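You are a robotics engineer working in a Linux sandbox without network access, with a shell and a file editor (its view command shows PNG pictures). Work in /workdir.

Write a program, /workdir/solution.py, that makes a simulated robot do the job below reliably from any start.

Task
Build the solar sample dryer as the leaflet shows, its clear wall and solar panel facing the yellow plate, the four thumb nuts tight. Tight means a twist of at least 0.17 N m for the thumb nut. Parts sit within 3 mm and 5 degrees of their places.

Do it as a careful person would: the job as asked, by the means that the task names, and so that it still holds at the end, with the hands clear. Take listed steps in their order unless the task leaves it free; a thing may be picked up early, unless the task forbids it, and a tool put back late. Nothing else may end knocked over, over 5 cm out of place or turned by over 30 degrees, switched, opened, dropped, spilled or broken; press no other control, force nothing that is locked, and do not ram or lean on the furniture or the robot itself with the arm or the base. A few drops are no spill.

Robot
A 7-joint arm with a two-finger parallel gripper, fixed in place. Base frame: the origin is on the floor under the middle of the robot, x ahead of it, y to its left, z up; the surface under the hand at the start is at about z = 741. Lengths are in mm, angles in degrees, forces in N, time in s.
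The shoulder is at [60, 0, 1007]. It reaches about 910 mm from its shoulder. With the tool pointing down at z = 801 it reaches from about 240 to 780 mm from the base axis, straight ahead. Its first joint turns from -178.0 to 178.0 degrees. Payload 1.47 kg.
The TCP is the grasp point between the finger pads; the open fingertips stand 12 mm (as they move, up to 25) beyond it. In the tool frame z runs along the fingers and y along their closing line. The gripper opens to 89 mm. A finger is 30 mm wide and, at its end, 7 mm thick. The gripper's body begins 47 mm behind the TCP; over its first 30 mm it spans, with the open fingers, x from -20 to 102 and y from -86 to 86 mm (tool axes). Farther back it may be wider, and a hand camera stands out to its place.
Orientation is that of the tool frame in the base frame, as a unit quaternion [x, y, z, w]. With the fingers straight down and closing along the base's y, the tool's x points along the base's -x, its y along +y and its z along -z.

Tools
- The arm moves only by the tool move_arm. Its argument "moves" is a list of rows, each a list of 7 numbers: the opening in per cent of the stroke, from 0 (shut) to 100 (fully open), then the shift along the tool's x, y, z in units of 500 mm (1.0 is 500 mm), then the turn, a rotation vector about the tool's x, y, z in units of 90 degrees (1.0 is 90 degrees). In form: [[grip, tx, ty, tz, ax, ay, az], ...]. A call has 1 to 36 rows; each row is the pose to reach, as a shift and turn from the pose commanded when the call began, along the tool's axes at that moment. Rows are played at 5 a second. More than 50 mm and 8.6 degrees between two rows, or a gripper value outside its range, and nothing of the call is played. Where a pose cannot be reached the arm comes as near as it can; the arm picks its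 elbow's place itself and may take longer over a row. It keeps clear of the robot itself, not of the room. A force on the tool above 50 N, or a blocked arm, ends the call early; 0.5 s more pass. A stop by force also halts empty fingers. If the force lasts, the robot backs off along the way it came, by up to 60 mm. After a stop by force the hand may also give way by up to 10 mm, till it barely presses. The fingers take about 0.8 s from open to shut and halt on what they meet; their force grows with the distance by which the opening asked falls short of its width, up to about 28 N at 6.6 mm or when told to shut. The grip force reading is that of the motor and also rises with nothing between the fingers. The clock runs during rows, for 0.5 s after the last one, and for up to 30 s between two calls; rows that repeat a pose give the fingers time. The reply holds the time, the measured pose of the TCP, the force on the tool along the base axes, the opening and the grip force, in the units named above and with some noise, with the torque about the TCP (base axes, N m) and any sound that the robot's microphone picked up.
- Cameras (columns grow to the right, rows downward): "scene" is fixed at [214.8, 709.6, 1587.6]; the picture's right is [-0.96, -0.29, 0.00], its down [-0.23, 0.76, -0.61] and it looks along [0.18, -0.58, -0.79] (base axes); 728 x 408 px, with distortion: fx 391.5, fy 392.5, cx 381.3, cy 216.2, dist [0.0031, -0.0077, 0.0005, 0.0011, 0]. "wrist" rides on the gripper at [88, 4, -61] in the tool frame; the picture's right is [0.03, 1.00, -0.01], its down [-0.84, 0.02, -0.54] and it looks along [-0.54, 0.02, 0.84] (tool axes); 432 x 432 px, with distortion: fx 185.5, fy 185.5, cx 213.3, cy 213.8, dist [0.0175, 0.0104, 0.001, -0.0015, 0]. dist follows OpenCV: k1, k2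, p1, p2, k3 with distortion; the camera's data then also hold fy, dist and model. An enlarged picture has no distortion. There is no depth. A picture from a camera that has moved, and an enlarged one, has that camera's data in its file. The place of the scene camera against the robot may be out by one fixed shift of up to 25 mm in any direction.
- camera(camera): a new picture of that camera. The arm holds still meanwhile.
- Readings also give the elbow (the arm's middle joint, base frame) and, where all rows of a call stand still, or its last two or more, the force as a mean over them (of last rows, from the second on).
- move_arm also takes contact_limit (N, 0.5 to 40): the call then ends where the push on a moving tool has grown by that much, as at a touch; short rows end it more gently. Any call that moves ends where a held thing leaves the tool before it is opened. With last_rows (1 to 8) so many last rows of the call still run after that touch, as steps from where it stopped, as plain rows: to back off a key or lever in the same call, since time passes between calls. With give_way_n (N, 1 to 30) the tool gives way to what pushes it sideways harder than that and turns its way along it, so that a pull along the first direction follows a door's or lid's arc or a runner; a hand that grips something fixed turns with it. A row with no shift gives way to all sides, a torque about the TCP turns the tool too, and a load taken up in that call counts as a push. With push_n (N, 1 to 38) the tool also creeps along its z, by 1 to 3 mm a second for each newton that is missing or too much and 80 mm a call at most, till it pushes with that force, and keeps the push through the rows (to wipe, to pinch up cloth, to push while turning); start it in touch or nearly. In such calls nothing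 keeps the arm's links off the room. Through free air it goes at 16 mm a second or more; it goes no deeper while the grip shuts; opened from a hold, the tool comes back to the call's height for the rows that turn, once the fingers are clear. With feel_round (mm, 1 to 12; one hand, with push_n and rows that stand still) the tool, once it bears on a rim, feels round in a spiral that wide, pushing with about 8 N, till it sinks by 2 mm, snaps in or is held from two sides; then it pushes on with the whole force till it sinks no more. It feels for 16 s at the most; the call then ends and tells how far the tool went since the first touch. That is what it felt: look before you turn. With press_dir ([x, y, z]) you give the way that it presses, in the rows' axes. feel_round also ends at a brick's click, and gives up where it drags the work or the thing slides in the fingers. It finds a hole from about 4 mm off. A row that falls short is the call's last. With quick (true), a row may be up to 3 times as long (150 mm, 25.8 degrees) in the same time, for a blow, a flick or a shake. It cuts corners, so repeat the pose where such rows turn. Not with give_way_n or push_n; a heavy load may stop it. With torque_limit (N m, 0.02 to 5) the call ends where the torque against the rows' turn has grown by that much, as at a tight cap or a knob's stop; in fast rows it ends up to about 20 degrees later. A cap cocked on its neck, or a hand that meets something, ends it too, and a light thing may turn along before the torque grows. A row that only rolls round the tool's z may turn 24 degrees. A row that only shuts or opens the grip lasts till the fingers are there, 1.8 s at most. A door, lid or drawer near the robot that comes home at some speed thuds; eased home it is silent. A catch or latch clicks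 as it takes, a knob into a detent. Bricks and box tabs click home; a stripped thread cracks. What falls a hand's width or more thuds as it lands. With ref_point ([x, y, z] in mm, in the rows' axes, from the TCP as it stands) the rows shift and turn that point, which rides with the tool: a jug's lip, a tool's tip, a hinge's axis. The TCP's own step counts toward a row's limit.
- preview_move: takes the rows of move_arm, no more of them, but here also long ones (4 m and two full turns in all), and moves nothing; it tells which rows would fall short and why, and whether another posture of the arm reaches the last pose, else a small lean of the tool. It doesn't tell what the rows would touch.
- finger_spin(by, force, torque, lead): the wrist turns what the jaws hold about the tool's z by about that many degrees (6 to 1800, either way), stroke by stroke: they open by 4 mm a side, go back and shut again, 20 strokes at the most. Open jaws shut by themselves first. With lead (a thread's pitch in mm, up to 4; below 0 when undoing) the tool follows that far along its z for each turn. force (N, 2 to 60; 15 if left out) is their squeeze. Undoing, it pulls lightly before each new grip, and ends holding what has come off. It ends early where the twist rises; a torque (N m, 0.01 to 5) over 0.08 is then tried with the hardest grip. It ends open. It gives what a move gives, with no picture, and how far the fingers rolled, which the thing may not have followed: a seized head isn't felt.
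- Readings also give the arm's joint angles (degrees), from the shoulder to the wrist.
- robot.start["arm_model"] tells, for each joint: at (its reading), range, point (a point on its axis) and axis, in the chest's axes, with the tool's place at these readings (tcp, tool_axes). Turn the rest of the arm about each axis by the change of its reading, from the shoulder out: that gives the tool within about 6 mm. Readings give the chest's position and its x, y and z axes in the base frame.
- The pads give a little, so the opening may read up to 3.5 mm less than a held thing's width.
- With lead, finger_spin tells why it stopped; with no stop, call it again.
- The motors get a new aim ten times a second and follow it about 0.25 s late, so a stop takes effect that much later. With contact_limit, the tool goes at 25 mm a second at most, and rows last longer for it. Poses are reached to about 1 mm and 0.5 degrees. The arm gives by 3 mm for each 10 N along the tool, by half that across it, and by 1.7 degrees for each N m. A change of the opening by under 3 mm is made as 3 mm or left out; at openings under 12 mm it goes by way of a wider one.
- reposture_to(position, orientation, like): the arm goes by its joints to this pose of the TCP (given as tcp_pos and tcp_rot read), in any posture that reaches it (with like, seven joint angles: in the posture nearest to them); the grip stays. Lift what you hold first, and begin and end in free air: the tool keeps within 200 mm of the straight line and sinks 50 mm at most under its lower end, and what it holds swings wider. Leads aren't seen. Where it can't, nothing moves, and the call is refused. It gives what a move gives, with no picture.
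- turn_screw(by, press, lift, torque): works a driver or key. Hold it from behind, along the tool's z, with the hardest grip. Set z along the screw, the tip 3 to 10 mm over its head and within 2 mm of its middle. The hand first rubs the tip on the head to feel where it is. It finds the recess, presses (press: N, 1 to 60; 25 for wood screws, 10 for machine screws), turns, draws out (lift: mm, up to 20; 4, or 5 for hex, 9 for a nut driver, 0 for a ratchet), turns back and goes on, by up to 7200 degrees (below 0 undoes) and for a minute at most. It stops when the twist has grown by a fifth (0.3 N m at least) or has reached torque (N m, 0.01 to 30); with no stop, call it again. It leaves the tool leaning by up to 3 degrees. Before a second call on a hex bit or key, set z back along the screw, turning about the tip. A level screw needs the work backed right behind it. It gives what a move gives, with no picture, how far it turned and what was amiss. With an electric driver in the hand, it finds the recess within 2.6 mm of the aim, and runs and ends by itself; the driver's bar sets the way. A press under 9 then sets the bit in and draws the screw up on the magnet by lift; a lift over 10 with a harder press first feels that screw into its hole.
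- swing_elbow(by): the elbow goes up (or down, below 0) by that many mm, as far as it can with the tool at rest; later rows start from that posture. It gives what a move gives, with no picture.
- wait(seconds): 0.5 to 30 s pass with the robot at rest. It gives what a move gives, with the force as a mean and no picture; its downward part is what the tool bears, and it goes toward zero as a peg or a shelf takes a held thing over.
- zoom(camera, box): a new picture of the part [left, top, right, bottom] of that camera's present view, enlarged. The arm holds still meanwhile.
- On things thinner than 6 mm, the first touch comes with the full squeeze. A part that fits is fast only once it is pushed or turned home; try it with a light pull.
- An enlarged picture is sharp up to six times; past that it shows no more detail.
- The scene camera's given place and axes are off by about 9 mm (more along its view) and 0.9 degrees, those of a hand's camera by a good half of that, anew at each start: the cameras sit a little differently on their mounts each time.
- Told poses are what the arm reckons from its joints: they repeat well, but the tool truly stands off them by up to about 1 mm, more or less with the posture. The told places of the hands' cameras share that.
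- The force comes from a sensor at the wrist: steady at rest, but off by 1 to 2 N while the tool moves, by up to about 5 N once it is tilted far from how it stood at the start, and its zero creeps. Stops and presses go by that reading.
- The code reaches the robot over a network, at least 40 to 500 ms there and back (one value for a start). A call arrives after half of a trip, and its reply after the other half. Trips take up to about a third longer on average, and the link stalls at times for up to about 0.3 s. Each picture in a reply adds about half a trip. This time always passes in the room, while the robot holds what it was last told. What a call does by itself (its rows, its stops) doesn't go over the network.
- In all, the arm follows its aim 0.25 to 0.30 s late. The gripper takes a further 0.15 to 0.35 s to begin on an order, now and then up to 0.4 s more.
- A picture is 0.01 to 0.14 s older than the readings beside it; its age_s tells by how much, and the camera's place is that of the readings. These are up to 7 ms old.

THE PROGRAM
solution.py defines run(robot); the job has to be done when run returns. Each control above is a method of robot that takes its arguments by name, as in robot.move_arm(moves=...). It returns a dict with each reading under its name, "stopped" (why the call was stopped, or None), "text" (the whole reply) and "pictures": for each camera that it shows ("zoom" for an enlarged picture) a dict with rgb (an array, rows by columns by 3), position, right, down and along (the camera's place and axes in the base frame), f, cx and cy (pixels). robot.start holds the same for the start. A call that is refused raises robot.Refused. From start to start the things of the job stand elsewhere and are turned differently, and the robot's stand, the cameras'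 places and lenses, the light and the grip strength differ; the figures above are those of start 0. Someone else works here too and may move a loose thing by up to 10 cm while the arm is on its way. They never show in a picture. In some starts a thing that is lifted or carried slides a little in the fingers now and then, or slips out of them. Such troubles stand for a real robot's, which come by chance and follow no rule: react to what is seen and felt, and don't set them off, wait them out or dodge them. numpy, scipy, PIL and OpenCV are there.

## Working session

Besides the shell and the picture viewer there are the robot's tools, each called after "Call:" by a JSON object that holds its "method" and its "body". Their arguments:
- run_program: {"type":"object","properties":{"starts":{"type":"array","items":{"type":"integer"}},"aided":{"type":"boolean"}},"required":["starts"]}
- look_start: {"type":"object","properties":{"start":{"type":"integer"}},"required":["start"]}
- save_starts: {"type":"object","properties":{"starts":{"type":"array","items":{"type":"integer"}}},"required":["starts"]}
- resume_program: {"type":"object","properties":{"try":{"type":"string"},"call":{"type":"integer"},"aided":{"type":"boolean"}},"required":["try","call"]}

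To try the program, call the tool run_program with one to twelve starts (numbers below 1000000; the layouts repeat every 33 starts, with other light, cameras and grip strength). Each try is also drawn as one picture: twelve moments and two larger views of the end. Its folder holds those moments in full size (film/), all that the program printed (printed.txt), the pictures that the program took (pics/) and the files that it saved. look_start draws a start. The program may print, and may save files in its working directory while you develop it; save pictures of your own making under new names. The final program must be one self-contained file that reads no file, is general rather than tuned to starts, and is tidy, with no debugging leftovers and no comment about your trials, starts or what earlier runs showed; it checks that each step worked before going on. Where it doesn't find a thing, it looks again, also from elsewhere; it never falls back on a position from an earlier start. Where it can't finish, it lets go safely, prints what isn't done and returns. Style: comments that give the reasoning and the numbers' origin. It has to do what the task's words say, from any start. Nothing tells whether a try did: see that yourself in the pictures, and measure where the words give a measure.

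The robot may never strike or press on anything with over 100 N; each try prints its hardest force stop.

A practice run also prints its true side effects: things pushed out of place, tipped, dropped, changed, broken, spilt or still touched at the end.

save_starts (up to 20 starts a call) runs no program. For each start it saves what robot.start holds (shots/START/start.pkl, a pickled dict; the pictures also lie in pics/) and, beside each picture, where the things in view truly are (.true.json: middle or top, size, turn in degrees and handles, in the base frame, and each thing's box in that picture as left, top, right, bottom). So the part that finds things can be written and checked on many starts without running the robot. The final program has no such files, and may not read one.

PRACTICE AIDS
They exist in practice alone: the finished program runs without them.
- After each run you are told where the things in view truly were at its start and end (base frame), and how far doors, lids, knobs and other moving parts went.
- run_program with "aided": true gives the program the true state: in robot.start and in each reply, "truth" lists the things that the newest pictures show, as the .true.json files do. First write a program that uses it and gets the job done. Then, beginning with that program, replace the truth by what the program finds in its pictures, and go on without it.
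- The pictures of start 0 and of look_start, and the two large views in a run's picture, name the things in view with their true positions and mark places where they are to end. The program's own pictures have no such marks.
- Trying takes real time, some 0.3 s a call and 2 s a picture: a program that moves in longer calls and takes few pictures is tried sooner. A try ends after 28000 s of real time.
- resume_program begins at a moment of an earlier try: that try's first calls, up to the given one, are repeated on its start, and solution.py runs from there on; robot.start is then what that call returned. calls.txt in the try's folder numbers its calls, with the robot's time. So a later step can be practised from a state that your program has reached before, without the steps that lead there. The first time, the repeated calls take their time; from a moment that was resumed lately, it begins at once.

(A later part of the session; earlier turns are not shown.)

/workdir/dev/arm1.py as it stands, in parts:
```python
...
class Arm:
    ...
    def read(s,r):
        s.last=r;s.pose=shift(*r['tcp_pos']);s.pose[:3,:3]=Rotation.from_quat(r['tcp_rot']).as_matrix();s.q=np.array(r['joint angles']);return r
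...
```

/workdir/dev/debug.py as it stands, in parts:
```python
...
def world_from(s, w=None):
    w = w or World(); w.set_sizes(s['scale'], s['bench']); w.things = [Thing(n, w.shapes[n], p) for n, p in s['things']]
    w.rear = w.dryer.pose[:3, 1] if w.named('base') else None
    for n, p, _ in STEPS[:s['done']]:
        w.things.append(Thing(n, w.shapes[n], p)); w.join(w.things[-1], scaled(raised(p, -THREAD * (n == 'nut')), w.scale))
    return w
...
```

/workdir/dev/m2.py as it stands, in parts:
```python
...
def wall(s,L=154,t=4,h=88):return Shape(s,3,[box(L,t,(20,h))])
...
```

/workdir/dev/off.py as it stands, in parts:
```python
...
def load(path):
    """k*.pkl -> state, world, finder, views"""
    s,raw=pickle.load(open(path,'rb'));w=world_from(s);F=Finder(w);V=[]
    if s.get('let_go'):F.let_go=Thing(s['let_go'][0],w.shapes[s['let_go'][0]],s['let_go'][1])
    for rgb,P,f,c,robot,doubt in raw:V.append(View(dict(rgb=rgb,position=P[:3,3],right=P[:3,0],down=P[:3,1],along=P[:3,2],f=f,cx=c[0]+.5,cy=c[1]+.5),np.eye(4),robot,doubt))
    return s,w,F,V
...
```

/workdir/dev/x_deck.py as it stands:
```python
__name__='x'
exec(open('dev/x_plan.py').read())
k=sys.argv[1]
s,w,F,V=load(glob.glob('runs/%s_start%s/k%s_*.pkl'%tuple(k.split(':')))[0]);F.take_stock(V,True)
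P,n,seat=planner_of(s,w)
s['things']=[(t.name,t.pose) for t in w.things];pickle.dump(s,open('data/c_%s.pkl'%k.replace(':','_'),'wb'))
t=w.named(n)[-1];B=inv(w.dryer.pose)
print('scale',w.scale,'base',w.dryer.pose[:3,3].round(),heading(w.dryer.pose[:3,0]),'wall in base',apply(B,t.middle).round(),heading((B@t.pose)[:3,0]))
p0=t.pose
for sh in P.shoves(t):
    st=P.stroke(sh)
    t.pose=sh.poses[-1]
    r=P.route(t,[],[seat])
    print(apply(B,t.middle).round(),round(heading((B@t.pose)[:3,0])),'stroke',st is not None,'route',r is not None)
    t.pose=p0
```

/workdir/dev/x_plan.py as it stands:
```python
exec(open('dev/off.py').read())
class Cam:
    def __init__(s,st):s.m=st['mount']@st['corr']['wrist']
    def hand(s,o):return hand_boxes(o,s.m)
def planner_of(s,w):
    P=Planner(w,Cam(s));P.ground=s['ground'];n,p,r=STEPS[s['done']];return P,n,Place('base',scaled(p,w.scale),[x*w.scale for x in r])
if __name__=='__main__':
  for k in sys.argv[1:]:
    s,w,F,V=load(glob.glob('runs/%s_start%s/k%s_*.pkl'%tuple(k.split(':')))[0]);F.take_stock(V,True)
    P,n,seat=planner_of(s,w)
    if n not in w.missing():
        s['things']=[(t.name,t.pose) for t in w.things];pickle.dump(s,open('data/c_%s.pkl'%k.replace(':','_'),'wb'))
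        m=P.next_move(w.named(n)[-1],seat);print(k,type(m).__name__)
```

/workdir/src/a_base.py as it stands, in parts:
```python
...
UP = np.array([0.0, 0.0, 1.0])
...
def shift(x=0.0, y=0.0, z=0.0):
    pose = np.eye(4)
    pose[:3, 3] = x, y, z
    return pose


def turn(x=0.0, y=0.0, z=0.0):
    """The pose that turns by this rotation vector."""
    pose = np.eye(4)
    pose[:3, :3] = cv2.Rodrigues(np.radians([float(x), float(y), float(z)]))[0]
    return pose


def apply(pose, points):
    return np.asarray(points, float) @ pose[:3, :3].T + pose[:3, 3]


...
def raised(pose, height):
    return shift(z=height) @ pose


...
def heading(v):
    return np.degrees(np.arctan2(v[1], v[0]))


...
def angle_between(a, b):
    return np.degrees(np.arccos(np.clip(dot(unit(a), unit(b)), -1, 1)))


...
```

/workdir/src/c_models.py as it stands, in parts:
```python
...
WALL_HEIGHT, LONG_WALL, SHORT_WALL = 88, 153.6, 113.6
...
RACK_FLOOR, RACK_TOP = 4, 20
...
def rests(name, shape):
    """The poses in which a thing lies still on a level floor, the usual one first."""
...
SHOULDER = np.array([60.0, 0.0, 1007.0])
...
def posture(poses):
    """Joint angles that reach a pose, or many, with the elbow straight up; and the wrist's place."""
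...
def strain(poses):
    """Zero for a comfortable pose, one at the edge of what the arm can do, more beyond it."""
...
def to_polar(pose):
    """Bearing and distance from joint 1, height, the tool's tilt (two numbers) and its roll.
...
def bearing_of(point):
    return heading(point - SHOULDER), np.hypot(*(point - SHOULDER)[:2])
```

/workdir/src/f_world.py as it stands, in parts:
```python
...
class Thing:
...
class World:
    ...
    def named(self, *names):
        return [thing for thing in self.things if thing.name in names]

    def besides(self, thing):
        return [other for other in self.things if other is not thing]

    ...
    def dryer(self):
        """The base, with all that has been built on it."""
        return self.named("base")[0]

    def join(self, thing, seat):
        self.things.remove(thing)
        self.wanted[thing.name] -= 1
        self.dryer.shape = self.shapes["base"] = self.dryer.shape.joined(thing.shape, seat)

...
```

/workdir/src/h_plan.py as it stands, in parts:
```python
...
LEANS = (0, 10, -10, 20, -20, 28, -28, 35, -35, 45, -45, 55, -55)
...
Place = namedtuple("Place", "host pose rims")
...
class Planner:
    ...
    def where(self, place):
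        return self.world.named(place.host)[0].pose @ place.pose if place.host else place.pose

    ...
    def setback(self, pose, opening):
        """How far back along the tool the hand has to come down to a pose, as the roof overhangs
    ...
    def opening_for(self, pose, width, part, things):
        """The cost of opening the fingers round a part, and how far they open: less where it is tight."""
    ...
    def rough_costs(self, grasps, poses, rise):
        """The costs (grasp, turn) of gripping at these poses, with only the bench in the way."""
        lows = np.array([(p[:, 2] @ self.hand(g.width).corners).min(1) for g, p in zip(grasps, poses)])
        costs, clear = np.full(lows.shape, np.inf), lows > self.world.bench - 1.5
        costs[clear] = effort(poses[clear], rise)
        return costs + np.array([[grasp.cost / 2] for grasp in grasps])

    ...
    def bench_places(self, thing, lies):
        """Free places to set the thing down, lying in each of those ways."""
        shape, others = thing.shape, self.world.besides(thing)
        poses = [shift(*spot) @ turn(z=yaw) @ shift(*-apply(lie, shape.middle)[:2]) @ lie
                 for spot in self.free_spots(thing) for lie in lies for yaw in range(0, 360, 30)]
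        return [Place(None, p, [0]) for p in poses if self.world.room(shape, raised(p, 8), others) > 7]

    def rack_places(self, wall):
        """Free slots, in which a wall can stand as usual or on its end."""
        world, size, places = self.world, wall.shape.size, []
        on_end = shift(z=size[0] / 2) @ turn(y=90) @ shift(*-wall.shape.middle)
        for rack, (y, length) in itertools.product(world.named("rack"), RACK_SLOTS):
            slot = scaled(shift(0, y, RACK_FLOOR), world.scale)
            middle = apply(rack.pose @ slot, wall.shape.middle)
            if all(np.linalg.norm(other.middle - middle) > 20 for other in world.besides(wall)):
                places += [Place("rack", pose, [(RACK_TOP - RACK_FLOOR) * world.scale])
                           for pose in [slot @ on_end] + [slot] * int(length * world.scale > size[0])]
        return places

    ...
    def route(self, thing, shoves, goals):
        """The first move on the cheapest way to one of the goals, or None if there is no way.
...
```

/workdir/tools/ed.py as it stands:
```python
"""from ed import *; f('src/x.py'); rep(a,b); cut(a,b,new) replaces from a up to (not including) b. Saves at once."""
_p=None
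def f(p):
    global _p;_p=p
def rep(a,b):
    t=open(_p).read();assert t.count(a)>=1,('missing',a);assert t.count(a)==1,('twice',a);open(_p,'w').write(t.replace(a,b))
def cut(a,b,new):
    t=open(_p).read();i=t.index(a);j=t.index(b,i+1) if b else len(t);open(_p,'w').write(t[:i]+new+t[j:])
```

```bash
cd /workdir && cat > dev/x_deck2.py <<'EOF'
__name__='x'
exec(open('dev/x_plan.py').read())
s=pickle.load(open('data/c_035_54_03.pkl','rb'));w=world_from(s)
P,n,seat=planner_of(s,w)
t=w.named(n)[-1];B=inv(w.dryer.pose)
print([(x.name,apply(B,x.middle).round().tolist()) for x in w.things])
print('WALL',WALL_HEIGHT*w.scale,LONG_WALL*w.scale, 'robot in base',apply(B,np.zeros(3)).round())
grasps,tools=P.grasps(t);others=w.besides(t)
def usable(pose,rise):
    c=P.rough_costs(grasps,pose@tools,rise);out=[];part=Thing(t.name,t.shape,pose)
    for g,k in zip(*np.nonzero(np.isfinite(c))):
        tool=pose@tools[g,k];cost,op=P.opening_for(tool,grasps[g].width,part,others)
        out.append((int(g)//26,LEANS[int(g)%13],int(g),bool(np.isfinite(cost)),np.isfinite(cost) and P.setback(tool,op)))
    return out
for name,pl in [('seat',seat)]+[('rack',p) for p in P.rack_places(t)]:
    u=usable(P.where(pl),pl.rims[0]+25)
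    print(name,apply(B,apply(P.where(pl),t.shape.middle)).round(),'reach',len(u),'free',sorted({(a,b,g,e) for a,b,g,c,e in u if c}))
    print('  blocked',sorted({(a,b) for a,b,g,c,e in u if not c}))
EOF
time python dev/x_deck2.py 2>&1 | cut -c1-1800 | tail -50
```

```text
[('base', [0.0, -0.0, 63.0]), ('leaflet', [-350.0, -105.0, 129.0]), ('rack', [-95.0, -198.0, 11.0]), ('roof', [-3.0, 322.0, 12.0]), ('screen', [147.0, -442.0, 19.0]), ('screen', [88.0, -206.0, 19.0]), ('clear wall', [-112.0, -201.0, 48.0]), ('louvred wall', [-78.0, -195.0, 48.0]), ('louvred wall', [-43.0, -189.0, 48.0]), ('holder', [-155.0, 471.0, 15.0]), ('panel', [-173.0, 359.0, 22.0]), ('fan', [31.0, 529.0, 13.0]), ('nut', [183.0, -177.0, 7.0]), ('nut', [142.0, 18.0, 7.0]), ('nut', [43.0, 156.0, 7.0]), ('nut', [-142.0, 276.0, 7.0]), ('mast', [-102.0, 481.0, 42.0]), ('black wall', [-28.0, 17.0, 24.0])]
WALL 85.86793616968161 149.87857949617154 robot in base [ 515.    1. -734.]
seat [ 0. 63. 64.] reach 42 free [(0, -45, 10, 0), (0, -45, 23, 0), (0, -35, 8, 0), (0, -35, 21, 0), (0, -28, 6, 0), (0, -28, 19, 0), (0, -20, 4, 0), (0, -20, 17, 0), (0, -10, 2, 0), (0, -10, 15, 0), (0, 0, 0, 0), (0, 0, 13, 0), (0, 10, 1, 0), (0, 10, 14, 0), (0, 20, 3, 0), (0, 20, 16, 0), (1, -55, 38, 0), (1, -28, 32, 0), (1, -20, 30, 0), (1, -10, 28, 0), (1, 0, 26, 0), (1, 0, 39, 0), (1, 10, 27, 0), (1, 20, 29, 0), (1, 55, 37, 0)]
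  blocked [(1, -55), (1, -45), (1, -35), (1, -20), (1, -10), (1, 45), (1, 55), (2, -45), (2, -35), (2, 0), (2, 10), (2, 35), (2, 45), (2, 55), (3, -10)]
rack [-147. -207.   80.] reach 92 free [(0, -55, 12, 0), (0, -55, 25, 0), (0, -45, 10, 0), (0, -45, 23, 0), (0, -35, 8, 0), (0, -35, 21, 0), (0, -28, 6, 0), (0, -28, 19, 0), (0, 28, 5, 0), (0, 28, 18, 0), (0, 35, 7, 0), (0, 35, 20, 0), (0, 45, 9, 0), (0, 45, 22, 0), (0, 55, 11, 0), (0, 55, 24, 0), (1, -55, 51, 0), (1, -45, 36, 0), (1, -35, 34, 0), (1, -28, 32, 0), (1, -28, 45, 0), (1, -20, 30, 0), (1, 10, 40, 0), (1, 20, 42, 0), (1, 28, 44, 0), (1, 35, 46, 0), (1, 45, 35, 0), (2, -55, 64, 0), (2, -55, 77, 0), (2, -45, 62, 0), (2, -45, 75, 0), (2, -35, 73, 0), (2, -28, 58, 0), (2, -28, 71, 0), (2, -20, 69, 0), (2, -10, 67, 0), (2, 10, 53, 0), (2, 10, 66, 0), (2, 20, 55, 0), (2, 20, 68, 0), (2, 28, 57, 0), (2, 28, 70, 0), (2, 35, 72, 0), (2, 45, 74, 0), (2, 55, 76, 0), (3, -55, 90, 0), (3, -45, 88, 0), (3, -35, 86, 0), (3, -28, 84, 0), (3, -20, 82, 0), (3, -10, 80, 0), (3, -10, 93, 0), (3, 0, 78, 0), (3, 0, 91, 0), (3, 10, 79, 0), (3, 10, 92, 0), (3, 20, 81, 0), (3, 20, 94, 0), (3, 28, 83, 0), (3, 35, 85, 0), (3, 45, 87, 0), (3, 55, 89, 0)]
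  blocked [(0, -20), (0, 20), (1, -20), (1, -10)]
rack [-147. -207.   48.] reach 140 free [(0, -55, 12, 0), (0, -55, 25, 0), (0, -45, 10, 0), (0, -45, 23, 0), (0, -35, 8, 0), (0, -35, 21, 0), (0, -28, 6, 0), (0, -28, 19, 0), (0, -20, 4, 0), (0, -20, 17, 0), (0, -10, 2, 0), (0, -10, 15, 0), (0, 0, 0, 0), (0, 0, 13, 0), (0, 10, 1, 0), (0, 10, 14, 0), (0, 20, 3, 0), (0, 20, 16, 0), (0, 28, 5, 0), (0, 28, 18, 0), (0, 35, 7, 0), (0, 35, 20, 0), (0, 45, 9, 0), (0, 45, 22, 0), (0, 55, 11, 0), (0, 55, 24, 0), (1, -55, 38, 0), (1, -55, 51, 0), (1, -45, 36, 0), (1, -45, 49, 0), (1, -35, 34, 0), (1, -35, 47, 0), (1, -28, 32, 0), (1, -28, 45, 0), (1, -20, 30, 0), (1, -20, 43, 0), (1, -10, 28, 0), (1, -10, 41, 0), (1, 0, 26, 0), (1, 0, 39, 0), (1, 10, 27, 0), (1, 10, 40, 0), (1, 20, 29, 0), (1, 20, 42, 0), (1, 28, 31, 0), (1, 28, 44, 0), (1, 35, 33, 0), (1, 35, 46, 0), (1, 45, 35, 0), (1, 45, 48, 0), (1, 55, 37, 0), (1, 55, 50, 0), (2, -55, 64, 0), (2, -55, 77, 0), (2, -45, 62, 0), (2, -45, 75, 0), (2, -35, 60, 0), (2, -35, 73, 0), (2, -28, 58, 0), (2, -20, 56, 0), (2, -10, 54, 0), (2, -10, 67, 0), (2, 0, 52, 0), (2, 0, 65, 0), (2, 10, 53, 0), (2, 10, 66, 0), (2, 20, 55, 0), (2, 20, 68, 0), (2, 28, 57, 0), (2, 35, 59, 0), (2, 45, 61, 0), (2, 55, 63, 0), (2, 55, 76, 0), (3, -55, 90, 0), (3, -45, 88, 0), (3, -35, 86, 0), (3, -10, 80, 0), (3, -10, 93, 0), (3, 0, 78, 0), (3, 0, 91, 0), (3, 10, 79, 0), (3, 10, 92, 0), (3, 20, 81, 0), (3, 20, 94, 0), (3, 55, 89, 0)]
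  blocked []
real	0m7.158s
user	0m6.060s
sys	0m1.276s
```

```bash
cd /workdir && cat dev/t_steps.py; sed -n '/^def strain/,/^def /p' src/c_models.py; sed -n '/^def rests/,/^def /p' src/*.py; grep -n "RACK" src/c_models.py
```

```text
"""t_steps.py dirs: plans the first move at each step's first checkpoint"""
__name__='x'
exec(open('dev/x_plan.py').read())
L=[]
def log(*a):L.append(a)
for d in sys.argv[1:]:
    C=pickle.load(open(d+'/checkpoints.pkl','rb'));out=[];t0=time.time()
    for k in range(18):
        S=[s for s in C if s['done']==k and s['ground'] is not None and s['suspect'] is None]
        if not S:continue
        s=S[0];w=world_from(s);P,n,seat=planner_of(s,w)
        m=next((m for t in w.named(n) if (m:=P.next_move(t,seat))),None)
        out.append('%s:%s'%(n[:3],'NONE' if m is None else type(m).__name__[0]+'%.1f'%sum(u[2] for u in L[-1][2])+'*'*(len(L[-1][2])//2-1)+('b%d'%m.setback if m.setback else '')))
    print(d[5:],'%.0fs'%(time.time()-t0),' '.join(out),flush=True)
def strain(poses):
    """Zero for a comfortable pose, one at the edge of what the arm can do, more beyond it."""
    (_, j2, _, j4, j5, j6, j7), wrist = posture(poses)
    span = np.linalg.norm(wrist - SHOULDER, axis=-1)
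    return np.max([0 * span, (span - 590) / 55, (j4 - 160) / 17, (abs(j7) - 125) / 45,
                   (abs(j5) - 70) / 50, (22 - j6) / 14,
                   (-45 - j2) / 25], 0)  # leaning far back, the elbow nears the camera's pole


def to_polar(pose):
def rests(name, shape):
    """The poses in which a thing lies still on a level floor, the usual one first."""
    kind, side = name.split()[-1], (0, 1, 0)
    ups = {"wall": [side], "post": [side], "mast": [side],
           "screen": [side, -UP], "fan": [side, -UP],
           "nut": [side, -UP, (0, 0.64, 0.77)],  # the last on the edges of its collar and its wheel
           "panel": [(0, -0.92, 0.39), (0, 0.77, 0.63), -PANEL_FACE[:3, 2],  # the faces of its convex hull
                     (0.41, 0, 0.91), (-0.41, 0, 0.91), (0.57, -0.28, 0.77), (-0.57, -0.28, 0.77)]}
    return [shift()] * (kind != "wall") + [lying(shape, up) for up in ups.get(kind, [])]


# ---------------------------------------------------------------------------------------------
# The robot's own geometry, from its data sheet and its arm model
# ---------------------------------------------------------------------------------------------

SHOULDER = np.array([60.0, 0.0, 1007.0])
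UPPER_ARM, UPPER_CRANK = 297.7, 10.16  # length, and angle to the axis of joint 3
FOREARM, FORE_CRANK = 351.2, 12.75  # length, and angle to the axis of joint 5
WRIST_ASIDE, WRIST_BEHIND = 76.0, 247.0  # from the TCP to where joints 5 and 6 cross
STROKE = 89.0
ROUGH_BENCH = 741.0  # good to about 10 mm; only aims the first pictures


def fingertip(opening):
14:RACK_SLOTS = [(-54, 120), (-18, 120), (18, 160), (54, 160)]  # place and length
15:RACK_FLOOR, RACK_TOP = 4, 20
59:        "rack": Shape(scale, 4, [box(180, 140, (0, RACK_TOP))],
60:                      lines=[line for y, length in RACK_SLOTS
61:                             for line in outline(length, 6, shift(0, y, RACK_TOP))]),
```

```bash
cd /workdir && ls -d runs/03[2-5]_start* runs/02[45]_start* | tr '\n' ' '; cat src/e_arm.py | sed -n 1,125p
```

```text
runs/024_start1 runs/024_start12 runs/024_start13 runs/024_start14 runs/024_start15 runs/024_start2 runs/024_start3 runs/024_start5 runs/024_start6 runs/024_start7 runs/024_start8 runs/024_start9 runs/025_start1 runs/025_start13 runs/025_start16 runs/025_start17 runs/025_start18 runs/025_start19 runs/025_start41 runs/025_start43 runs/025_start48 runs/025_start5 runs/032_start133 runs/032_start134 runs/032_start136 runs/032_start139 runs/032_start140 runs/032_start142 runs/032_start143 runs/032_start144 runs/032_start146 runs/032_start147 runs/032_start148 runs/032_start150 runs/033_start20 runs/033_start21 runs/033_start22 runs/033_start23 runs/033_start24 runs/033_start25 runs/033_start26 runs/033_start27 runs/033_start28 runs/033_start29 runs/033_start30 runs/033_start31 runs/034_start150 runs/035_start53 runs/035_start54 runs/035_start55 runs/035_start56 runs/035_start57 runs/035_start58 runs/035_start59 runs/035_start60 runs/035_start61 runs/035_start62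 runs/035_start63 runs/035_start64 # ---------------------------------------------------------------------------------------------
# Moving the arm and taking pictures
# ---------------------------------------------------------------------------------------------

ROW_UNITS = np.array([500, 500, 500, 90, 90, 90])


def straight(start, goal, step=40.0):
    """Poses along a straight line, a row apart, without the start."""
    six = to_twist(inv(start) @ goal)
    count = int(max(np.linalg.norm(six[:3]) / step, np.linalg.norm(six[3:]) / 7.5)) + 1
    return [start @ from_twist(six * k / count) for k in range(1, count + 1)]


def round_robot(start, goal):
    """Poses along a way that sweeps round the robot, a row apart, without the start."""
    a, b = to_polar(start), to_polar(goal)
    probes = [from_polar(a + (b - a) * k / 8) for k in range(9)]
    count = int(8 * np.max(np.array([gap(p, q) for p, q in zip(probes, probes[1:])]) / [42, 7])) + 1
    return [from_polar(a + (b - a) * k / count) for k in range(1, count + 1)]


def eased(pose, height):
    """The pose lifted to that height, and drawn in or out as far as the arm's reach demands."""
    if height <= pose[2, 3]:
        return pose
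    outward = unit((pose[:3, 3] - SHOULDER) * [1, 1, 0])
    shifts = np.outer(sorted(ticks(240, 3), key=abs), outward) + (height - pose[2, 3]) * UP
    poses = from_twists(shifts, 0 * shifts) @ pose
    return poses[(strain(poses) < max(1.0, strain(pose) + 0.02)).argmax()]


def withdrawn(pose, distance):
    """A tool pose moved upward in the plane of its pads, so that they slide along a part."""
    closing = pose[:3, 1]
    return shift(*distance * unit(UP - closing * closing[2])) @ pose


def sidestep(pose, distance):
    """A tool pose moved along its closing line, to the side where the arm reaches more easily."""
    easy = at_bearing(bearing_of(pose[:3, 3])[0], 520, pose[2, 3])
    side = np.sign(dot(pose[:3, 1], easy - pose[:3, 3]))
    return shift(*side * distance * unit(pose[:3, 1] * [1, 1, 0])) @ pose


def circling(radius):
    """Points once round a circle, and its middle."""
    return [(radius * np.cos(a), radius * np.sin(a)) for a in np.radians(range(0, 361, 45))] + [(0, 0)]


class Arm:
    """Rows count from the commanded pose, which no reading gives, so it is tracked as `aim`."""

    def __init__(self, robot):
        self.robot = robot
        self.note(robot.start)
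        self.aim, self.opening = self.pose, STROKE

    def note(self, reply):
        self.reply = reply
        self.pose = shift(*reply["tcp_pos"])
        self.pose[:3, :3] = Rotation.from_quat(reply["tcp_rot"]).as_matrix()
        self.joints, self.elbow = np.array(reply["joint angles"]), np.array(reply["elbow"])
        self.force = np.array(reply.get("mean force") or reply["contact_force"])
        self.torque, self.width = np.array(reply["ft_torque"]), reply["gripper_width"]
        return reply

    def short_of(self, goal, limits=(8, 3)):
        return np.greater(gap(goal, self.pose), limits).any()

    def play(self, poses, **options):
        """Plays poses as rows, and tells whether the hand got to the last one."""
        if "quick" not in options:
            poses = [p for a, b in zip([self.aim] + poses, poses) for p in straight(a, b, 48)]
        for first in range(0, len(poses), 20):  # keeps a call's turn well under half a turn
            part = poses[first:first + 20]
            rows = [[100 * self.opening / STROKE, *to_twist(inv(self.aim) @ p) / ROW_UNITS] for p in part]
            reply = self.note(self.robot.move_arm(moves=np.array(rows).tolist(), **options))
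            if not reply["stopped"] and self.short_of(part[-1]):  # the arm may still be catching up
                self.note(self.robot.wait(seconds=1))
            if reply["stopped"] or self.short_of(part[-1]):
                if "as much as was asked" not in (reply["stopped"] or ""): log("stopped", reply["stopped"], np.round(gap(part[-1], self.pose), 1), self.force, "" if reply["stopped"] else reply["text"])  #DBG
                # The command is left as far along the rows as the hand got.
                way = [p for a, b in zip([self.aim] + part, part) if gap(a, self.pose)[0] < 60
                       for p in [a] + straight(a, b, 0.3)]
                self.aim = min(way, key=lambda p: sum(gap(p, self.pose)), default=self.pose)
                if sum(gap(self.aim, self.pose)) > 3:
                    self.aim = self.pose
                return False
            self.aim = part[-1]
        return True

    def line(self, goal, step=40.0, **options):
        return self.play(straight(self.aim, goal, step), **options)

    def rest(self, rows=2):
        self.play([self.aim] * rows)

    def true_up(self):
        """A stop by force can leave `aim` a little out. In free air that shows, as poses are
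        otherwise reached to 1 mm and half a degree."""
        goal, limits = self.aim, (1.6, 0.8)
        if self.short_of(goal, limits):
            self.rest()
        if self.short_of(goal, limits):
            log("true up", np.array(gap(goal, self.pose)))  #DBG
            self.aim = self.pose
            self.line(goal)
            log("trued", np.array(gap(goal, self.pose)))  #DBG

    def set_opening(self, opening):
        self.opening = float(np.clip(opening, 0, STROKE))
        self.rest(3)

    def reposture(self, goal):
        """Goes to the pose with the elbow up, the posture that posture() reckons with."""
        self.note(self.robot.reposture_to(
            position=goal[:3, 3].tolist(), like=posture(goal)[0].tolist(),
            orientation=Rotation.from_matrix(goal[:3, :3]).as_quat().tolist()))
        self.aim = goal if gap(goal, self.pose)[0] < 2 else self.pose

    def link_boxes(self):
        """Generous boxes round the links, to tell what they hide from the scene camera."""
        flange = apply(self.pose, [0, 0, -WRIST_BEHIND])
        boxes = []
```

```bash
cd /workdir && cat > dev/t_flat.py <<'EOF'
"""t_flat.py dirs: is there a route for each wall, if it lay flat on a free spot of the bench?"""
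__name__='x'
exec(open('dev/x_plan.py').read())
L=[]
def log(*a):L.append(a)
for d in sys.argv[1:]:
    C=pickle.load(open(d+'/checkpoints.pkl','rb'));out=[];t0=time.time()
    for k in (4,5,6,9):
        S=[s for s in C if s['done']==k and s['ground'] is not None and s['suspect'] is None]
        if not S:continue
        s=S[0];w=world_from(s);P,n,seat=planner_of(s,w)
        t=min(w.named(n),key=lambda t:np.linalg.norm(t.middle-P.where(seat)[:3,3]))
        pl=P.bench_places(t,rests(t.name,t.shape))
        if not pl:out.append('noplace');continue
        t.pose=min(pl,key=lambda p:abs(bearing_of(apply(p.pose,t.shape.middle))[1]-480)).pose
        m=P.route(t,[],[seat])
        out.append('%s:%s'%(n[:3],'NONE' if m is None else '%.1f'%sum(u[2] for u in L[-1][2])+'*'*(len(L[-1][2])//2-1)))
    r=w.named('rack')[0];b,dist=bearing_of(r.middle)[:2]
    print(int(d.split('start')[1])%33,'%.0fs'%(time.time()-t0),'rack r=%.0f rel=%.0f'%(dist,(heading(r.pose[:3,1])-b+180)%360-180),' '.join(out),flush=True)
EOF
(timeout 560 python dev/t_flat.py runs/033_start* > v/f1.txt 2>&1 &  timeout 560 python dev/t_flat.py runs/032_start* > v/f2.txt 2>&1; wait); cat v/f2.txt v/f1.txt
```

```text
1 7s rack r=596 rel=-13 bla:19.7** lou:NONE lou:NONE cle:13.9*
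2 51s rack r=672 rel=-48 bla:17.9** lou:19.9*** lou:15.4** cle:13.0*
4 26s rack r=606 rel=-26 bla:17.9** lou:19.6** lou:18.1** cle:14.3**
7 12s rack r=674 rel=-19 bla:13.7* lou:17.9* lou:14.2* cle:13.0*
8 21s rack r=662 rel=-23 noplace lou:22.0** lou:21.4** cle:12.9*
10 11s rack r=507 rel=-10 bla:NONE lou:19.4** lou:13.3* cle:17.3**
11 3s rack r=597 rel=-19 noplace noplace noplace cle:13.2*
12 25s rack r=539 rel=-23 bla:17.6** lou:21.6** lou:17.5** cle:12.7*
14 31s rack r=643 rel=-32 bla:16.6** lou:24.1** lou:25.3** cle:12.3*
15 4s rack r=607 rel=-14 bla:14.1* lou:NONE lou:NONE cle:13.9*
16 9s rack r=676 rel=-30 bla:12.4* lou:15.4* lou:14.8* cle:12.3*
18 7s rack r=548 rel=-26 bla:12.7* lou:15.6* lou:14.6* cle:12.6*
Traceback (most recent call last):
  File "/workdir/dev/t_flat.py", line 7, in <module>
    C=pickle.load(open(d+'/checkpoints.pkl','rb'));out=[];t0=time.time()
                  ~~~~^^^^^^^^^^^^^^^^^^^^^^^^^^^
FileNotFoundError: [Errno 2] No such file or directory: 'runs/033_start20/checkpoints.pkl'
```

```bash
cd /workdir && cat > dev/x_flat.py <<'EOF'
__name__='x'
exec(open('dev/x_plan.py').read())
print([j['range'] for j in pickle.load(open('shots/0/start.pkl','rb'))['arm_model']['joints']] if 'joints' in pickle.load(open('shots/0/start.pkl','rb'))['arm_model'] else pickle.load(open('shots/0/start.pkl','rb'))['arm_model'])
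for d,k in [('032_start133',5),('032_start142',4),('032_start147',5),('035_start54',4)]:
    C=pickle.load(open('runs/'+d+'/checkpoints.pkl','rb'))
    s=[s for s in C if s['done']==k and s['ground'] is not None and s['suspect'] is None][0];w=world_from(s);P,n,seat=planner_of(s,w)
    t=min(w.named(n),key=lambda t:np.linalg.norm(t.middle-P.where(seat)[:3,3]))
    t.pose=P.bench_places(t,rests(t.name,t.shape))[0].pose
    grasps,tools=P.grasps(t);others=w.besides(t);print(d,n)
    for pl in P.rack_places(t):
        pose=P.where(pl)
        if abs(pose[2,2])>0.5:continue
        print(' slot r',round(bearing_of(pose[:3,3])[1]))
        rows=[]
        for g in range(len(grasps)):
            if grasps[g].width<50:continue
            for T in pose@tools[g]:
                lean=angle_between(T[:3,2],-UP)
                if lean<58:
                    st=max(strain(T),strain(raised(T,41)))
                    rows.append((round(float(st),2),int(lean),to_polar(T).round().astype(int).tolist(),posture(T)[0].round().astype(int).tolist(),int(np.linalg.norm(posture(raised(T,41))[1]-SHOULDER)),T,g))
        rows.sort(key=lambda r:r[0]);seen=set()
        for r in rows:
            key=(r[1],r[2][3]>0)
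            if key in seen:continue
            seen.add(key);print('   ',*r[:5],round(P.opening_for(r[5],grasps[r[6]].width,Thing(t.name,t.shape,pose),others)[0],1))
EOF
python dev/x_flat.py 2>&1 | cut -c1-300
```

```text
{'at': [94.95, -43.72, -58.4, 123.36, -36.3, 84.48, -130.75], 'range': [[-175.0, 175.0], [-116.0, 118.0], [-175.0, 175.0], [-3.0, 181.0], [-175.0, 175.0], [-95.0, 178.0], [-175.0, 175.0]], 'point': [[60.0, 0.0, 0.0], [60.0, 0.0, 0.0], [77.5, -201.7, 211.8], [120.3, -178.1, 230.8], [381.1, 55.2, 260.
032_start133 louvred wall
 slot r 558
    0.84 35 [57, 559, 762, 8, -34, 14] [54, 67, 0, 47, 6, 101, 10] 635 inf
    1.13 44 [58, 534, 846, -11, 44, 15] [55, 13, 0, 129, -126, 11, 135] 383 0.0
    1.17 34 [58, 530, 762, -9, 34, -165] [54, 26, 0, 123, -121, 7, -48] 410 inf
    1.49 54 [58, 534, 845, -14, 53, 15] [59, 12, 0, 134, -145, 23, 156] 371 0.0
    1.56 45 [57, 559, 761, 11, -44, 14] [53, 81, 0, 24, 8, 120, 11] 675 inf
    2.23 55 [57, 559, 782, 13, -53, 14] [53, 81, 0, 24, 10, 129, 12] 712 inf
 slot r 656
    1.12 34 [55, 634, 846, -7, 34, 12] [52, 26, 0, 115, -53, 6, 60] 444 0.1
    1.13 44 [55, 629, 803, -10, 44, -168] [52, 32, 0, 107, -124, 8, -48] 475 inf
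    1.44 54 [55, 634, 845, -12, 54, 12] [55, 27, 0, 112, -142, 16, 150] 463 0.1
    2.66 35 [55, 658, 762, 7, -34, 12] [53, 80, 0, 24, 6, 111, 10] 736 inf
    3.39 45 [55, 659, 761, 9, -44, 12] [52, 81, 0, 24, 7, 120, 10] 776 inf
    4.06 55 [55, 658, 782, 11, -54, 12] [52, 81, 0, 24, 9, 130, 11] 813 inf
032_start142 black wall
 slot r 532
    0.54 35 [10, 541, 751, 6, -35, 10] [8, 62, 0, 58, 4, 95, 7] 619 inf
    1.16 34 [10, 511, 871, -6, 34, 10] [4, 10, 0, 126, -27, 6, 123] 329 0.0
    1.2 45 [10, 537, 772, 8, -44, 10] [7, 80, 0, 24, 6, 121, 8] 656 inf
    1.2 44 [10, 510, 871, -8, 44, 10] [6, 7, 0, 132, -130, 6, 139] 399 0.0
    1.64 54 [10, 511, 870, -10, 54, 10] [11, 5, 0, 138, -152, 19, 160] 356 0.0
    1.88 55 [10, 536, 771, 9, -54, 10] [7, 82, 0, 24, 7, 129, 8] 692 inf
032_start147 louvred wall
 slot r 602
    1.05 44 [50, 573, 849, -11, 44, 14] [47, 18, 0, 122, -119, 9, 128] 414 0.1
    1.14 34 [50, 578, 849, -9, 34, 14] [45, 18, 0, 125, -67, 6, 77] 398 0.1
    1.44 54 [50, 578, 848, -14, 53, 14] [51, 18, 0, 124, -142, 20, 153] 412 0.1
    1.61 35 [49, 602, 762, 8, -34, 14] [47, 79, 0, 24, 7, 111, 11] 678 inf
    2.33 45 [49, 602, 762, 11, -44, 14] [46, 81, 0, 24, 8, 120, 11] 718 inf
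    3.0 55 [49, 601, 784, 13, -53, 14] [45, 81, 0, 24, 10, 130, 12] 754 inf
 slot r 668
    1.03 34 [48, 646, 849, -8, 34, 13] [46, 28, 0, 113, -49, 8, 56] 456 0.0
    1.09 44 [48, 646, 784, -10, 44, -167] [46, 37, 0, 103, -124, 8, -48] 490 inf
    1.37 54 [48, 646, 848, -12, 54, 13] [48, 28, 0, 109, -139, 15, 147] 473 0.1
    2.86 35 [48, 670, 762, 7, -34, 12] [46, 79, 0, 24, 6, 111, 10] 747 inf
    3.58 45 [48, 670, 762, 10, -44, 12] [45, 81, 0, 24, 8, 120, 11] 787 inf
    4.25 55 [48, 669, 784, 12, -54, 12] [45, 81, 0, 24, 9, 130, 11] 823 inf
035_start54 black wall
 slot r 656
    0.98 35 [41, 635, 881, -7, 34, 11] [39, 22, 0, 117, -38, 8, 44] 445 0.0
    1.17 45 [41, 635, 881, -9, 44, 11] [38, 26, 0, 103, -61, 6, 133] 472 0.0
    1.37 55 [41, 636, 880, -10, 54, 11] [40, 23, 0, 111, -138, 12, 144] 466 0.0
    2.69 34 [41, 659, 777, 6, -34, 11] [39, 78, 0, 24, 5, 113, 9] 738 inf
    3.41 44 [41, 659, 754, 8, -44, 11] [38, 81, 0, 24, 7, 120, 9] 777 inf
    4.08 54 [41, 659, 776, 10, -54, 11] [38, 81, 0, 24, 8, 129, 10] 814 inf
```

```bash
cd /workdir && cp -r src bak/src_ctx9 && PYTHONPATH=tools python - <<'EOF'
from ed import *
f('src/h_plan.py')
rep('''        """Free slots, in which a wall can stand as usual or on its end."""
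        world, size, places = self.world, wall.shape.size, []
        on_end = shift(z=size[0] / 2) @ turn(y=90) @ shift(*-wall.shape.middle)
''','''        """Free slots, in which a wall can stand as usual or on its end. Their play lets it lean
        by up to 7 degrees, which spares the hand as much of its own lean."""
        world, size, places = self.world, wall.shape.size, []
        on_end = [turn(x=lean) @ shift(z=size[0] / 2) @ turn(y=90) @ shift(*-wall.shape.middle)
                  for lean in (0, -6, 6)]
''')
rep('''                places += [Place("rack", pose, [(RACK_TOP - RACK_FLOOR) * world.scale])
                           for pose in [slot @ on_end] + [slot] * int(length * world.scale > size[0])]
''','''                places += [Place("rack", slot @ pose, [(RACK_TOP - RACK_FLOOR) * world.scale])
                           for pose in on_end + [shift()] * int(length * world.scale > size[0])]
''')
EOF
(timeout 570 python dev/t_flat.py runs/035_start* > v/f1.txt 2>&1 &  timeout 570 python dev/t_flat.py runs/032_start* > v/f2.txt 2>&1; wait); cat v/f2.txt v/f1.txt
```

```text
1 14s rack r=596 rel=-13 bla:18.1** lou:18.5** lou:18.4** cle:12.7*
2 61s rack r=672 rel=-48 bla:17.5** lou:19.1*** lou:14.6** cle:12.2*
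4 26s rack r=606 rel=-26 bla:17.1** lou:15.4** lou:14.7** cle:13.7**
7 15s rack r=674 rel=-19 bla:13.7* lou:15.7* lou:14.2* cle:12.6*
8 22s rack r=662 rel=-23 noplace lou:19.9** lou:19.5** cle:12.1*
10 13s rack r=507 rel=-10 bla:19.1** lou:16.7* lou:12.3* cle:17.1**
11 4s rack r=597 rel=-19 noplace noplace noplace cle:12.5*
12 34s rack r=539 rel=-23 bla:17.0** lou:19.4** lou:16.8** cle:12.2*
14 40s rack r=643 rel=-32 bla:16.6** lou:24.1** lou:24.5** cle:11.5*
15 10s rack r=607 rel=-14 bla:13.5* lou:15.1** lou:15.8* cle:13.0*
16 12s rack r=676 rel=-30 bla:11.4* lou:14.7* lou:14.4* cle:11.4*
18 9s rack r=548 rel=-26 bla:12.4* lou:13.8* lou:13.7* cle:12.2*
20 33s rack r=547 rel=-25 bla:17.6** lou:17.5** lou:17.3** cle:12.3*
21 4s rack r=595 rel=-12 bla:18.3**
22 7s rack r=548 rel=-20 bla:12.7* lou:13.6* lou:12.7* cle:12.1*
23 19s rack r=632 rel=-32 bla:11.7* lou:13.9* lou:13.9* cle:11.8*
24 30s rack r=675 rel=-19 bla:NONE lou:20.7** lou:20.1*** cle:12.2*
25 9s rack r=601 rel=-19 noplace lou:13.1* lou:13.4* cle:16.8**
26 6s rack r=574 rel=-16 bla:12.3* lou:13.2* lou:12.8* cle:12.5*
27 22s rack r=544 rel=-23 bla:15.3* lou:16.9** lou:13.5* cle:13.2*
28 3s rack r=660 rel=-29 noplace noplace noplace cle:11.6*
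29 13s rack r=675 rel=-24 noplace lou:14.1** lou:12.2** cle:12.0*
30 20s rack r=628 rel=-31 bla:11.6* lou:15.1** lou:17.0* cle:11.6*
31 27s rack r=649 rel=-27 noplace lou:19.5*** lou:16.7** cle:12.3*
```

```bash
cd /workdir; cat dev/t_rec2.py; cat dev/drops.py; sed -i "s/for d,k in \[.*\]:/for d,k in [('035_start57',4)]:/; 3d" dev/x_flat.py; python dev/x_flat.py | cut -c1-200
```

```text
"""t_rec2.py case numbers | all part nparts: iterate the planner with toy physics for settling."""
import sys;I=sys.argv[1:];sys.argv=['a']
exec(open('dev/drops.py').read().split("log=lambda")[0]);exec("D="+open('dev/t_rec.py').read().split("if __name__=='__main__':\n  C")[0].split("\nD=")[1])
L=[];log=lambda *a:L.append(a);ok=tot=0
for i in (range(int(I[1]),len(D),int(I[2])) if I[0]=='all' else map(int,I)):
    w,p,t,seat=case(i);t0=time.time();s='';d='r%.0f tilt %.0f'%(bearing_of(t.middle)[1],angle_between(t.pose[:3,2],UP))
    for _ in range(9):
        m=p.next_move(t,seat)
        if m is None:s+=' NONE';break
        if isinstance(m,Shove):s+='R' if m.cost==3 else 's';m.thing.pose=fall(w,m.thing,raised(m.poses[-1],1),0*UP);s+='N'*(m.thing is not t)
        else:
            s+='c'
            if m.place.host=='base':ok+=1;break
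            t.pose=p.where(m.place) if m.place.host else fall(w,t,p.where(m.place),0*UP)
    else:s+=' LOOP'
    tot+=1
    if I[0]!='all' or set(s)!={'c'} or time.time()-t0>20:print(i,t.name,d,s,'%.0fs'%(time.time()-t0),flush=True)
print(ok,tot)
"""Toy physics of my own shapes: where do dropped parts end up?"""
import sys; sys.argv=sys.argv[:1]+['x']
src=open('dev/t_plan.py').read().split("if __name__")[0];exec(src)
import mujoco
rng=np.random.default_rng(1)
def geoms(boxes):
    o=''
    for F,h in boxes:
        q=Rotation.from_matrix(F[:3,:3]).as_quat();o+='<geom type="box" pos="%f %f %f" quat="%f %f %f %f" size="%f %f %f"/>'%(*F[:3,3]/1e3,q[3],*q[:3],*np.maximum(h,.3)/1e3)
    return o
def fall(w,t,pose,vel):
    q=Rotation.from_matrix(pose[:3,:3]).as_quat()
    st=''.join(geoms(o.boxes) for o in w.besides(t) if np.linalg.norm(o.middle-pose[:3,3])<450)
    m=mujoco.MjModel.from_xml_string(f'<mujoco><option timestep="0.001" cone="elliptic"/><default><geom friction="0.6" solref="0.004 1"/></default><worldbody><geom type="plane" size="3 3 1" pos="0 0 {w.bench/1e3}"/>{st}<body pos="%f %f %f" quat="%f %f %f %f"><freejoint/>{geoms(t.shape.boxes)}</body></worldbody></mujoco>'%(*pose[:3,3]/1e3,q[3],*q[:3]))
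    d=mujoco.MjData(m);d.qvel[:3]=vel/1e3;d.qvel[3:]=rng.normal(0,.5,3)
    mujoco.mj_step(m,d,2000)
    P=shift(*d.qpos[:3]*1e3);P[:3,:3]=Rotation.from_quat([*d.qpos[4:7],d.qpos[3]]).as_matrix();return P
log=lambda *a:None
out=[]
for n in range(20):
    w=world_of(n);p=Planner(w,Cam())
    for k,st in enumerate(STEPS):
        seat=seat_of(w,st)
        if not w.named(st[0]):continue
        t=min(w.named(st[0]),key=lambda t:np.linalg.norm(t.middle-p.where(seat)[:3,3]));c=p.carry(t,[seat])
        if c is not None and c.place.host=='base':
            hold=inv(c.tool);start=raised(t.pose@c.tool,25);goal=raised(p.where(c.place),seat.rims[0]+25)@c.tool
            body=Body(hand_boxes(c.grasp.width,mount)+placed(hold,t.shape.boxes))
            for height in min(start[2,3],goal[2,3])+np.arange(0,400,25):
                up,down=([e]+[eased(e,h) for h in np.arange(height,e[2,3],-35)[::-1]] for e in(start,goal));way=round_robot(up[-1],down[-1])
                if all(w.room(body,q,w.besides(t))>20 for q in up[-1:]+way):break
            path=up+way+down[::-1][1:]
            for _ in range(2):
                i=rng.integers(len(path)-1);a,b=path[i],path[i+1];P=a@from_twist(to_twist(inv(a)@b)*rng.random())@hold
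                out.append((n,k,[(o.name,o.pose) for o in w.besides(t)],fall(w,t,P,(b-a)[:3,3]*5*rng.uniform(.3,1))))
        w.join(t,seat.pose)
    print(n,len(out),flush=True)
pickle.dump(out,open('data/drops.pkl','wb'))
035_start57 black wall
 slot r 738
    0.27 34 [59, 713, 876, -11, 33, 18] [59, 35, 0, 96, -34, 18, 48] 524 0.0
    0.74 44 [59, 713, 876, -14, 43, 18] [57, 35, 0, 97, -71, 12, 82] 512 0.0
    0.8 54 [59, 713, 875, -17, 52, 18] [58, 35, 0, 96, -110, 15, 120] 517 0.0
    4.03 35 [59, 736, 774, 10, -33, 17] [56, 79, 0, 24, 9, 112, 15] 811 0.2
    4.74 45 [59, 737, 774, 13, -43, 17] [55, 80, 0, 24, 11, 120, 15] 850 0.2
    5.4 55 [59, 736, 773, 16, -53, 17] [54, 82, 0, 24, 13, 128, 16] 886 inf
 slot r 745
    0.0 28 [59, 725, 855, -9, 28, 17] [60, 41, 0, 88, -21, 25, 36] 549 0.0
    0.48 38 [59, 727, 876, -12, 37, 17] [58, 37, 0, 94, -44, 15, 56] 528 0.0
    0.73 48 [59, 716, 815, -15, 47, -162] [57, 43, 0, 92, -102, 12, -67] 527 inf
    0.8 55 [59, 727, 875, -17, 53, 17] [58, 38, 0, 92, -110, 14, 120] 528 0.0
    4.53 41 [58, 740, 773, 12, -39, 17] [55, 79, 0, 24, 10, 117, 15] 838 0.3
    5.18 51 [58, 738, 750, 15, -49, 17] [54, 82, 0, 24, 12, 124, 15] 873 inf
 slot r 731
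    0.66 50 [60, 694, 873, -16, 48, 18] [58, 33, 0, 100, -101, 13, 112] 501 0.0
    0.67 40 [59, 699, 874, -13, 39, 18] [58, 33, 0, 101, -59, 13, 71] 502 0.0
    3.51 29 [59, 729, 815, 9, -28, 17] [56, 75, 0, 24, 7, 109, 15] 783 0.0
    4.24 39 [59, 729, 815, 12, -37, 17] [55, 76, 0, 24, 10, 118, 15] 823 0.0
    4.89 49 [59, 725, 854, 15, -47, -163] [55, 75, 0, 24, 13, 129, -163] 859 0.0
    5.29 56 [59, 724, 853, 17, -53, -163] [54, 77, 0, 24, 15, 134, -162] 881 0.0
```

```bash
cd /workdir && (timeout 500 python dev/x_deck.py 035:54:03 > v/f1.txt 2>&1 & timeout 500 python dev/x_deck.py 035:54:06 > v/f2.txt 2>&1; wait); grep -v " plan " v/f1.txt v/f2.txt | cut -c1-200
```

```text
v/f1.txt:   0.0 found black wall [(array([514., 175., 758.]), 91, array([0.55, 5.7 ]))]
v/f1.txt:scale 0.9757720019282001 base [482. 181. 735.] -159.5996385512459 wall in base [-28.  17.  24.] 71.7943925961945
v/f1.txt:[-17.  50.  24.] 72 stroke False route True
v/f1.txt:[-3. 93. 24.] 72 stroke False route True
v/f1.txt:[ 5.  6. 24.] 72 stroke False route True
v/f1.txt:[ 6. 24. 24.] 72 stroke True route True
v/f1.txt:[-2. 40. 24.] 72 stroke True route True
v/f2.txt:   0.0 found black wall [(array([463., 209., 758.]), 90, array([0.57, 5.63]))]
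v/f2.txt:   0.0 wall tones [np.float64(123.0), np.float64(63.0)]
v/f2.txt:scale 0.9757720019282001 base [482. 181. 735.] -159.64931514733942 wall in base [  8. -32.  24.] -100.75700111813917
v/f2.txt:[-4.  1. 24.] -101 stroke True route True
v/f2.txt:[-19.  43.  24.] -101 stroke True route True
v/f2.txt:[-15. -59.  24.] -101 stroke False route True
```

```bash
cd /workdir && cat tools/build.py; sed -n '/^class Recorder/,$p' dev/debug.py
```

```text
"""build.py [final] [extra.py] [key=value ...] [resume=RUN_startN:simtime]: concatenates src/*.py into solution.py; 'final' strips #DBG lines.
keys (dev): drops=[steps] p= seed= max_calls= max_troubles= last=step"""
import sys,glob,pickle
args=sys.argv[1:];final='final' in args;extra=[a for a in args if a.endswith('.py')]
files=sorted(glob.glob('src/*.py'))+([] if final else ['dev/debug.py'])+extra
t=''.join(open(f).read().rstrip('\n')+'\n\n\n' for f in files).rstrip('\n')+'\n'
for k,v in (a.split('=') for a in args if '=' in a):
    if k=='resume':
        r,i=v.split(':');C=pickle.load(open(f'runs/{r}/checkpoints.pkl','rb'));s=min(C,key=lambda s:abs(s['time']-float(i)));v=repr(pickle.dumps(s));print('try',r,'call',s['call'],'time',s['time'],'done',s['done'])
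    t+=f'_S["{k}"] = {v}\n'
if final:t=''.join(l for l in t.splitlines(True) if '#DBG' not in l)
compile(t,'solution.py','exec');open('solution.py','w').write(t);print(len(t.splitlines()),'lines')
class Recorder:
    """Counts the calls."""
    def __init__(s, robot):
        s.robot, s.start, s.Refused = robot, robot.start, robot.Refused
        if 'resume' in _S:
            s.start = {**s.start, 'pictures': {k: {**v, 'rgb': np.zeros(v['shape'])} for k, v in pickle.loads(_S['resume'])['lenses'].items()}}
            if 'tcp_pos' not in s.start: s.start = {**robot.wait(seconds=.5), 'pictures': s.start['pictures']}
    def __getattr__(s, name):
        def call(**kw):
            _S['calls'] = _S.get('calls', 0) + 1
            return getattr(s.robot, name)(**kw)
        return call
def state_of(j):
    w = j.world; g = j.finder.let_go
    return dict(scale=w.scale, bench=w.bench, things=[(t.name, t.pose) for t in w.things], corr=copy.deepcopy(j.cameras.correction), mount=j.cameras.mount,
                done=sum(KIT.values()) - sum(w.wanted.values()), eyes=list(j.eyes), aim=j.arm.aim, opening=j.arm.opening, call=_S.get('calls', 0), truth=_S['truth'],
                suspect=j.suspect, let_go=g and (g.name, g.pose), time=j.arm.reply['time'], ground=j.planner and j.planner.ground,
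                lenses={k: {**{q: v[q] for q in ('position', 'right', 'down', 'along', 'f', 'cx', 'cy')}, 'shape': v['rgb'].shape} for k, v in j.cameras.lenses.items()})
def world_from(s, w=None):
    w = w or World(); w.set_sizes(s['scale'], s['bench']); w.things = [Thing(n, w.shapes[n], p) for n, p in s['things']]
    w.rear = w.dryer.pose[:3, 1] if w.named('base') else None
    for n, p, _ in STEPS[:s['done']]:
        w.things.append(Thing(n, w.shapes[n], p)); w.join(w.things[-1], scaled(raised(p, -THREAD * (n == 'nut')), w.scale))
    return w
def keep(tag, j, views):
    _S['k'] = _S.get('k', 0) + 1; log('keep', _S['k'], tag)
    pickle.dump((state_of(j), [(v.rgb, v.pose, v.f, v.centre, v.robot, v.doubt) for v in views]), open('k%02d_%s.pkl' % (_S['k'], tag), 'wb'))
def checkpoint(j):
    _S.setdefault('cp', []).append(state_of(j)); pickle.dump(_S['cp'], open('checkpoints.pkl', 'wb'))
    if _S.get('calls', 0) - _S.get('calls0', 0) > _S.get('max_calls', 1200) or _S.get('troubles', 0) > _S.get('max_troubles', 8) or len(STEPS) - len(j.to_do) >= _S.get('last', 99):
        raise Hopeless('DEV CAP')
def troubled(t):
    log('TROUBLE', t); _S['troubles'] = _S.get('troubles', 0) + ('slipped' not in str(t))
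def sabotage(j, path):
    """Lets go of the part on purpose, somewhere on the way, once in each of the listed steps."""
    k = len(STEPS) - len(j.to_do)
    if j.held and _S.get('moves') and k == int(j.world.scale * 1e6) % 18:
        _S['moves'] = 0; a = j.world.scale * 1e5; j.world.dryer.pose = shift(60 * np.cos(a), 60 * np.sin(a)) @ j.world.dryer.pose; log('SABOTAGE base belief moved')
    if j.held and k in _S.get('drops', []):
        _S['drops'].remove(k); rng = np.random.default_rng(int(j.world.scale * 1e6) + k + _S.get('seed', 0))
        if rng.random() > _S.get('p', 1): return
        path = [j.arm.aim] + path; path = [p for a, b in zip(path, path[1:]) if gap(a, b)[0] > 1 for p in straight(a, b, 5)]
        n = rng.integers(len(path)); j.move(path[:n][::-6][::-1]); log('SABOTAGE', j.held.name, n, len(path))
        j.arm.set_opening(min(STROKE, j.held_width + 10)); j.arm.rest(); j.move = j.move
        part = j.part_with(); j.world.things.remove(part)
        raise Trouble(f"the {part.name} slipped out", part.middle)
def resume(j):
    if 'resume' in _S:
        s = pickle.loads(_S['resume']); w = world_from(s, j.world); c = j.cameras
        c.correction, c.mount, c.mounts = s['corr'], s['mount'], [s['mount']] * 40
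        j.eyes, j.suspect, j.to_do, j.arm.aim, j.arm.opening = s['eyes'], s['suspect'], j.to_do[s['done']:], s['aim'], s['opening']
        if s['let_go']: j.finder.let_go = Thing(s['let_go'][0], w.shapes[s['let_go'][0]], s['let_go'][1])
        j.planner = Planner(w, c); j.planner.ground = s['ground']; j.build = j.follow_leaflet; _S['calls'] = _S['calls0'] = s['call']
```

```bash
cd /workdir && python tools/build.py "drops=[4,5,6,9]" p=0.75 seed=5 last=10 max_calls=1500 max_troubles=12
```

```text
2484 lines
```

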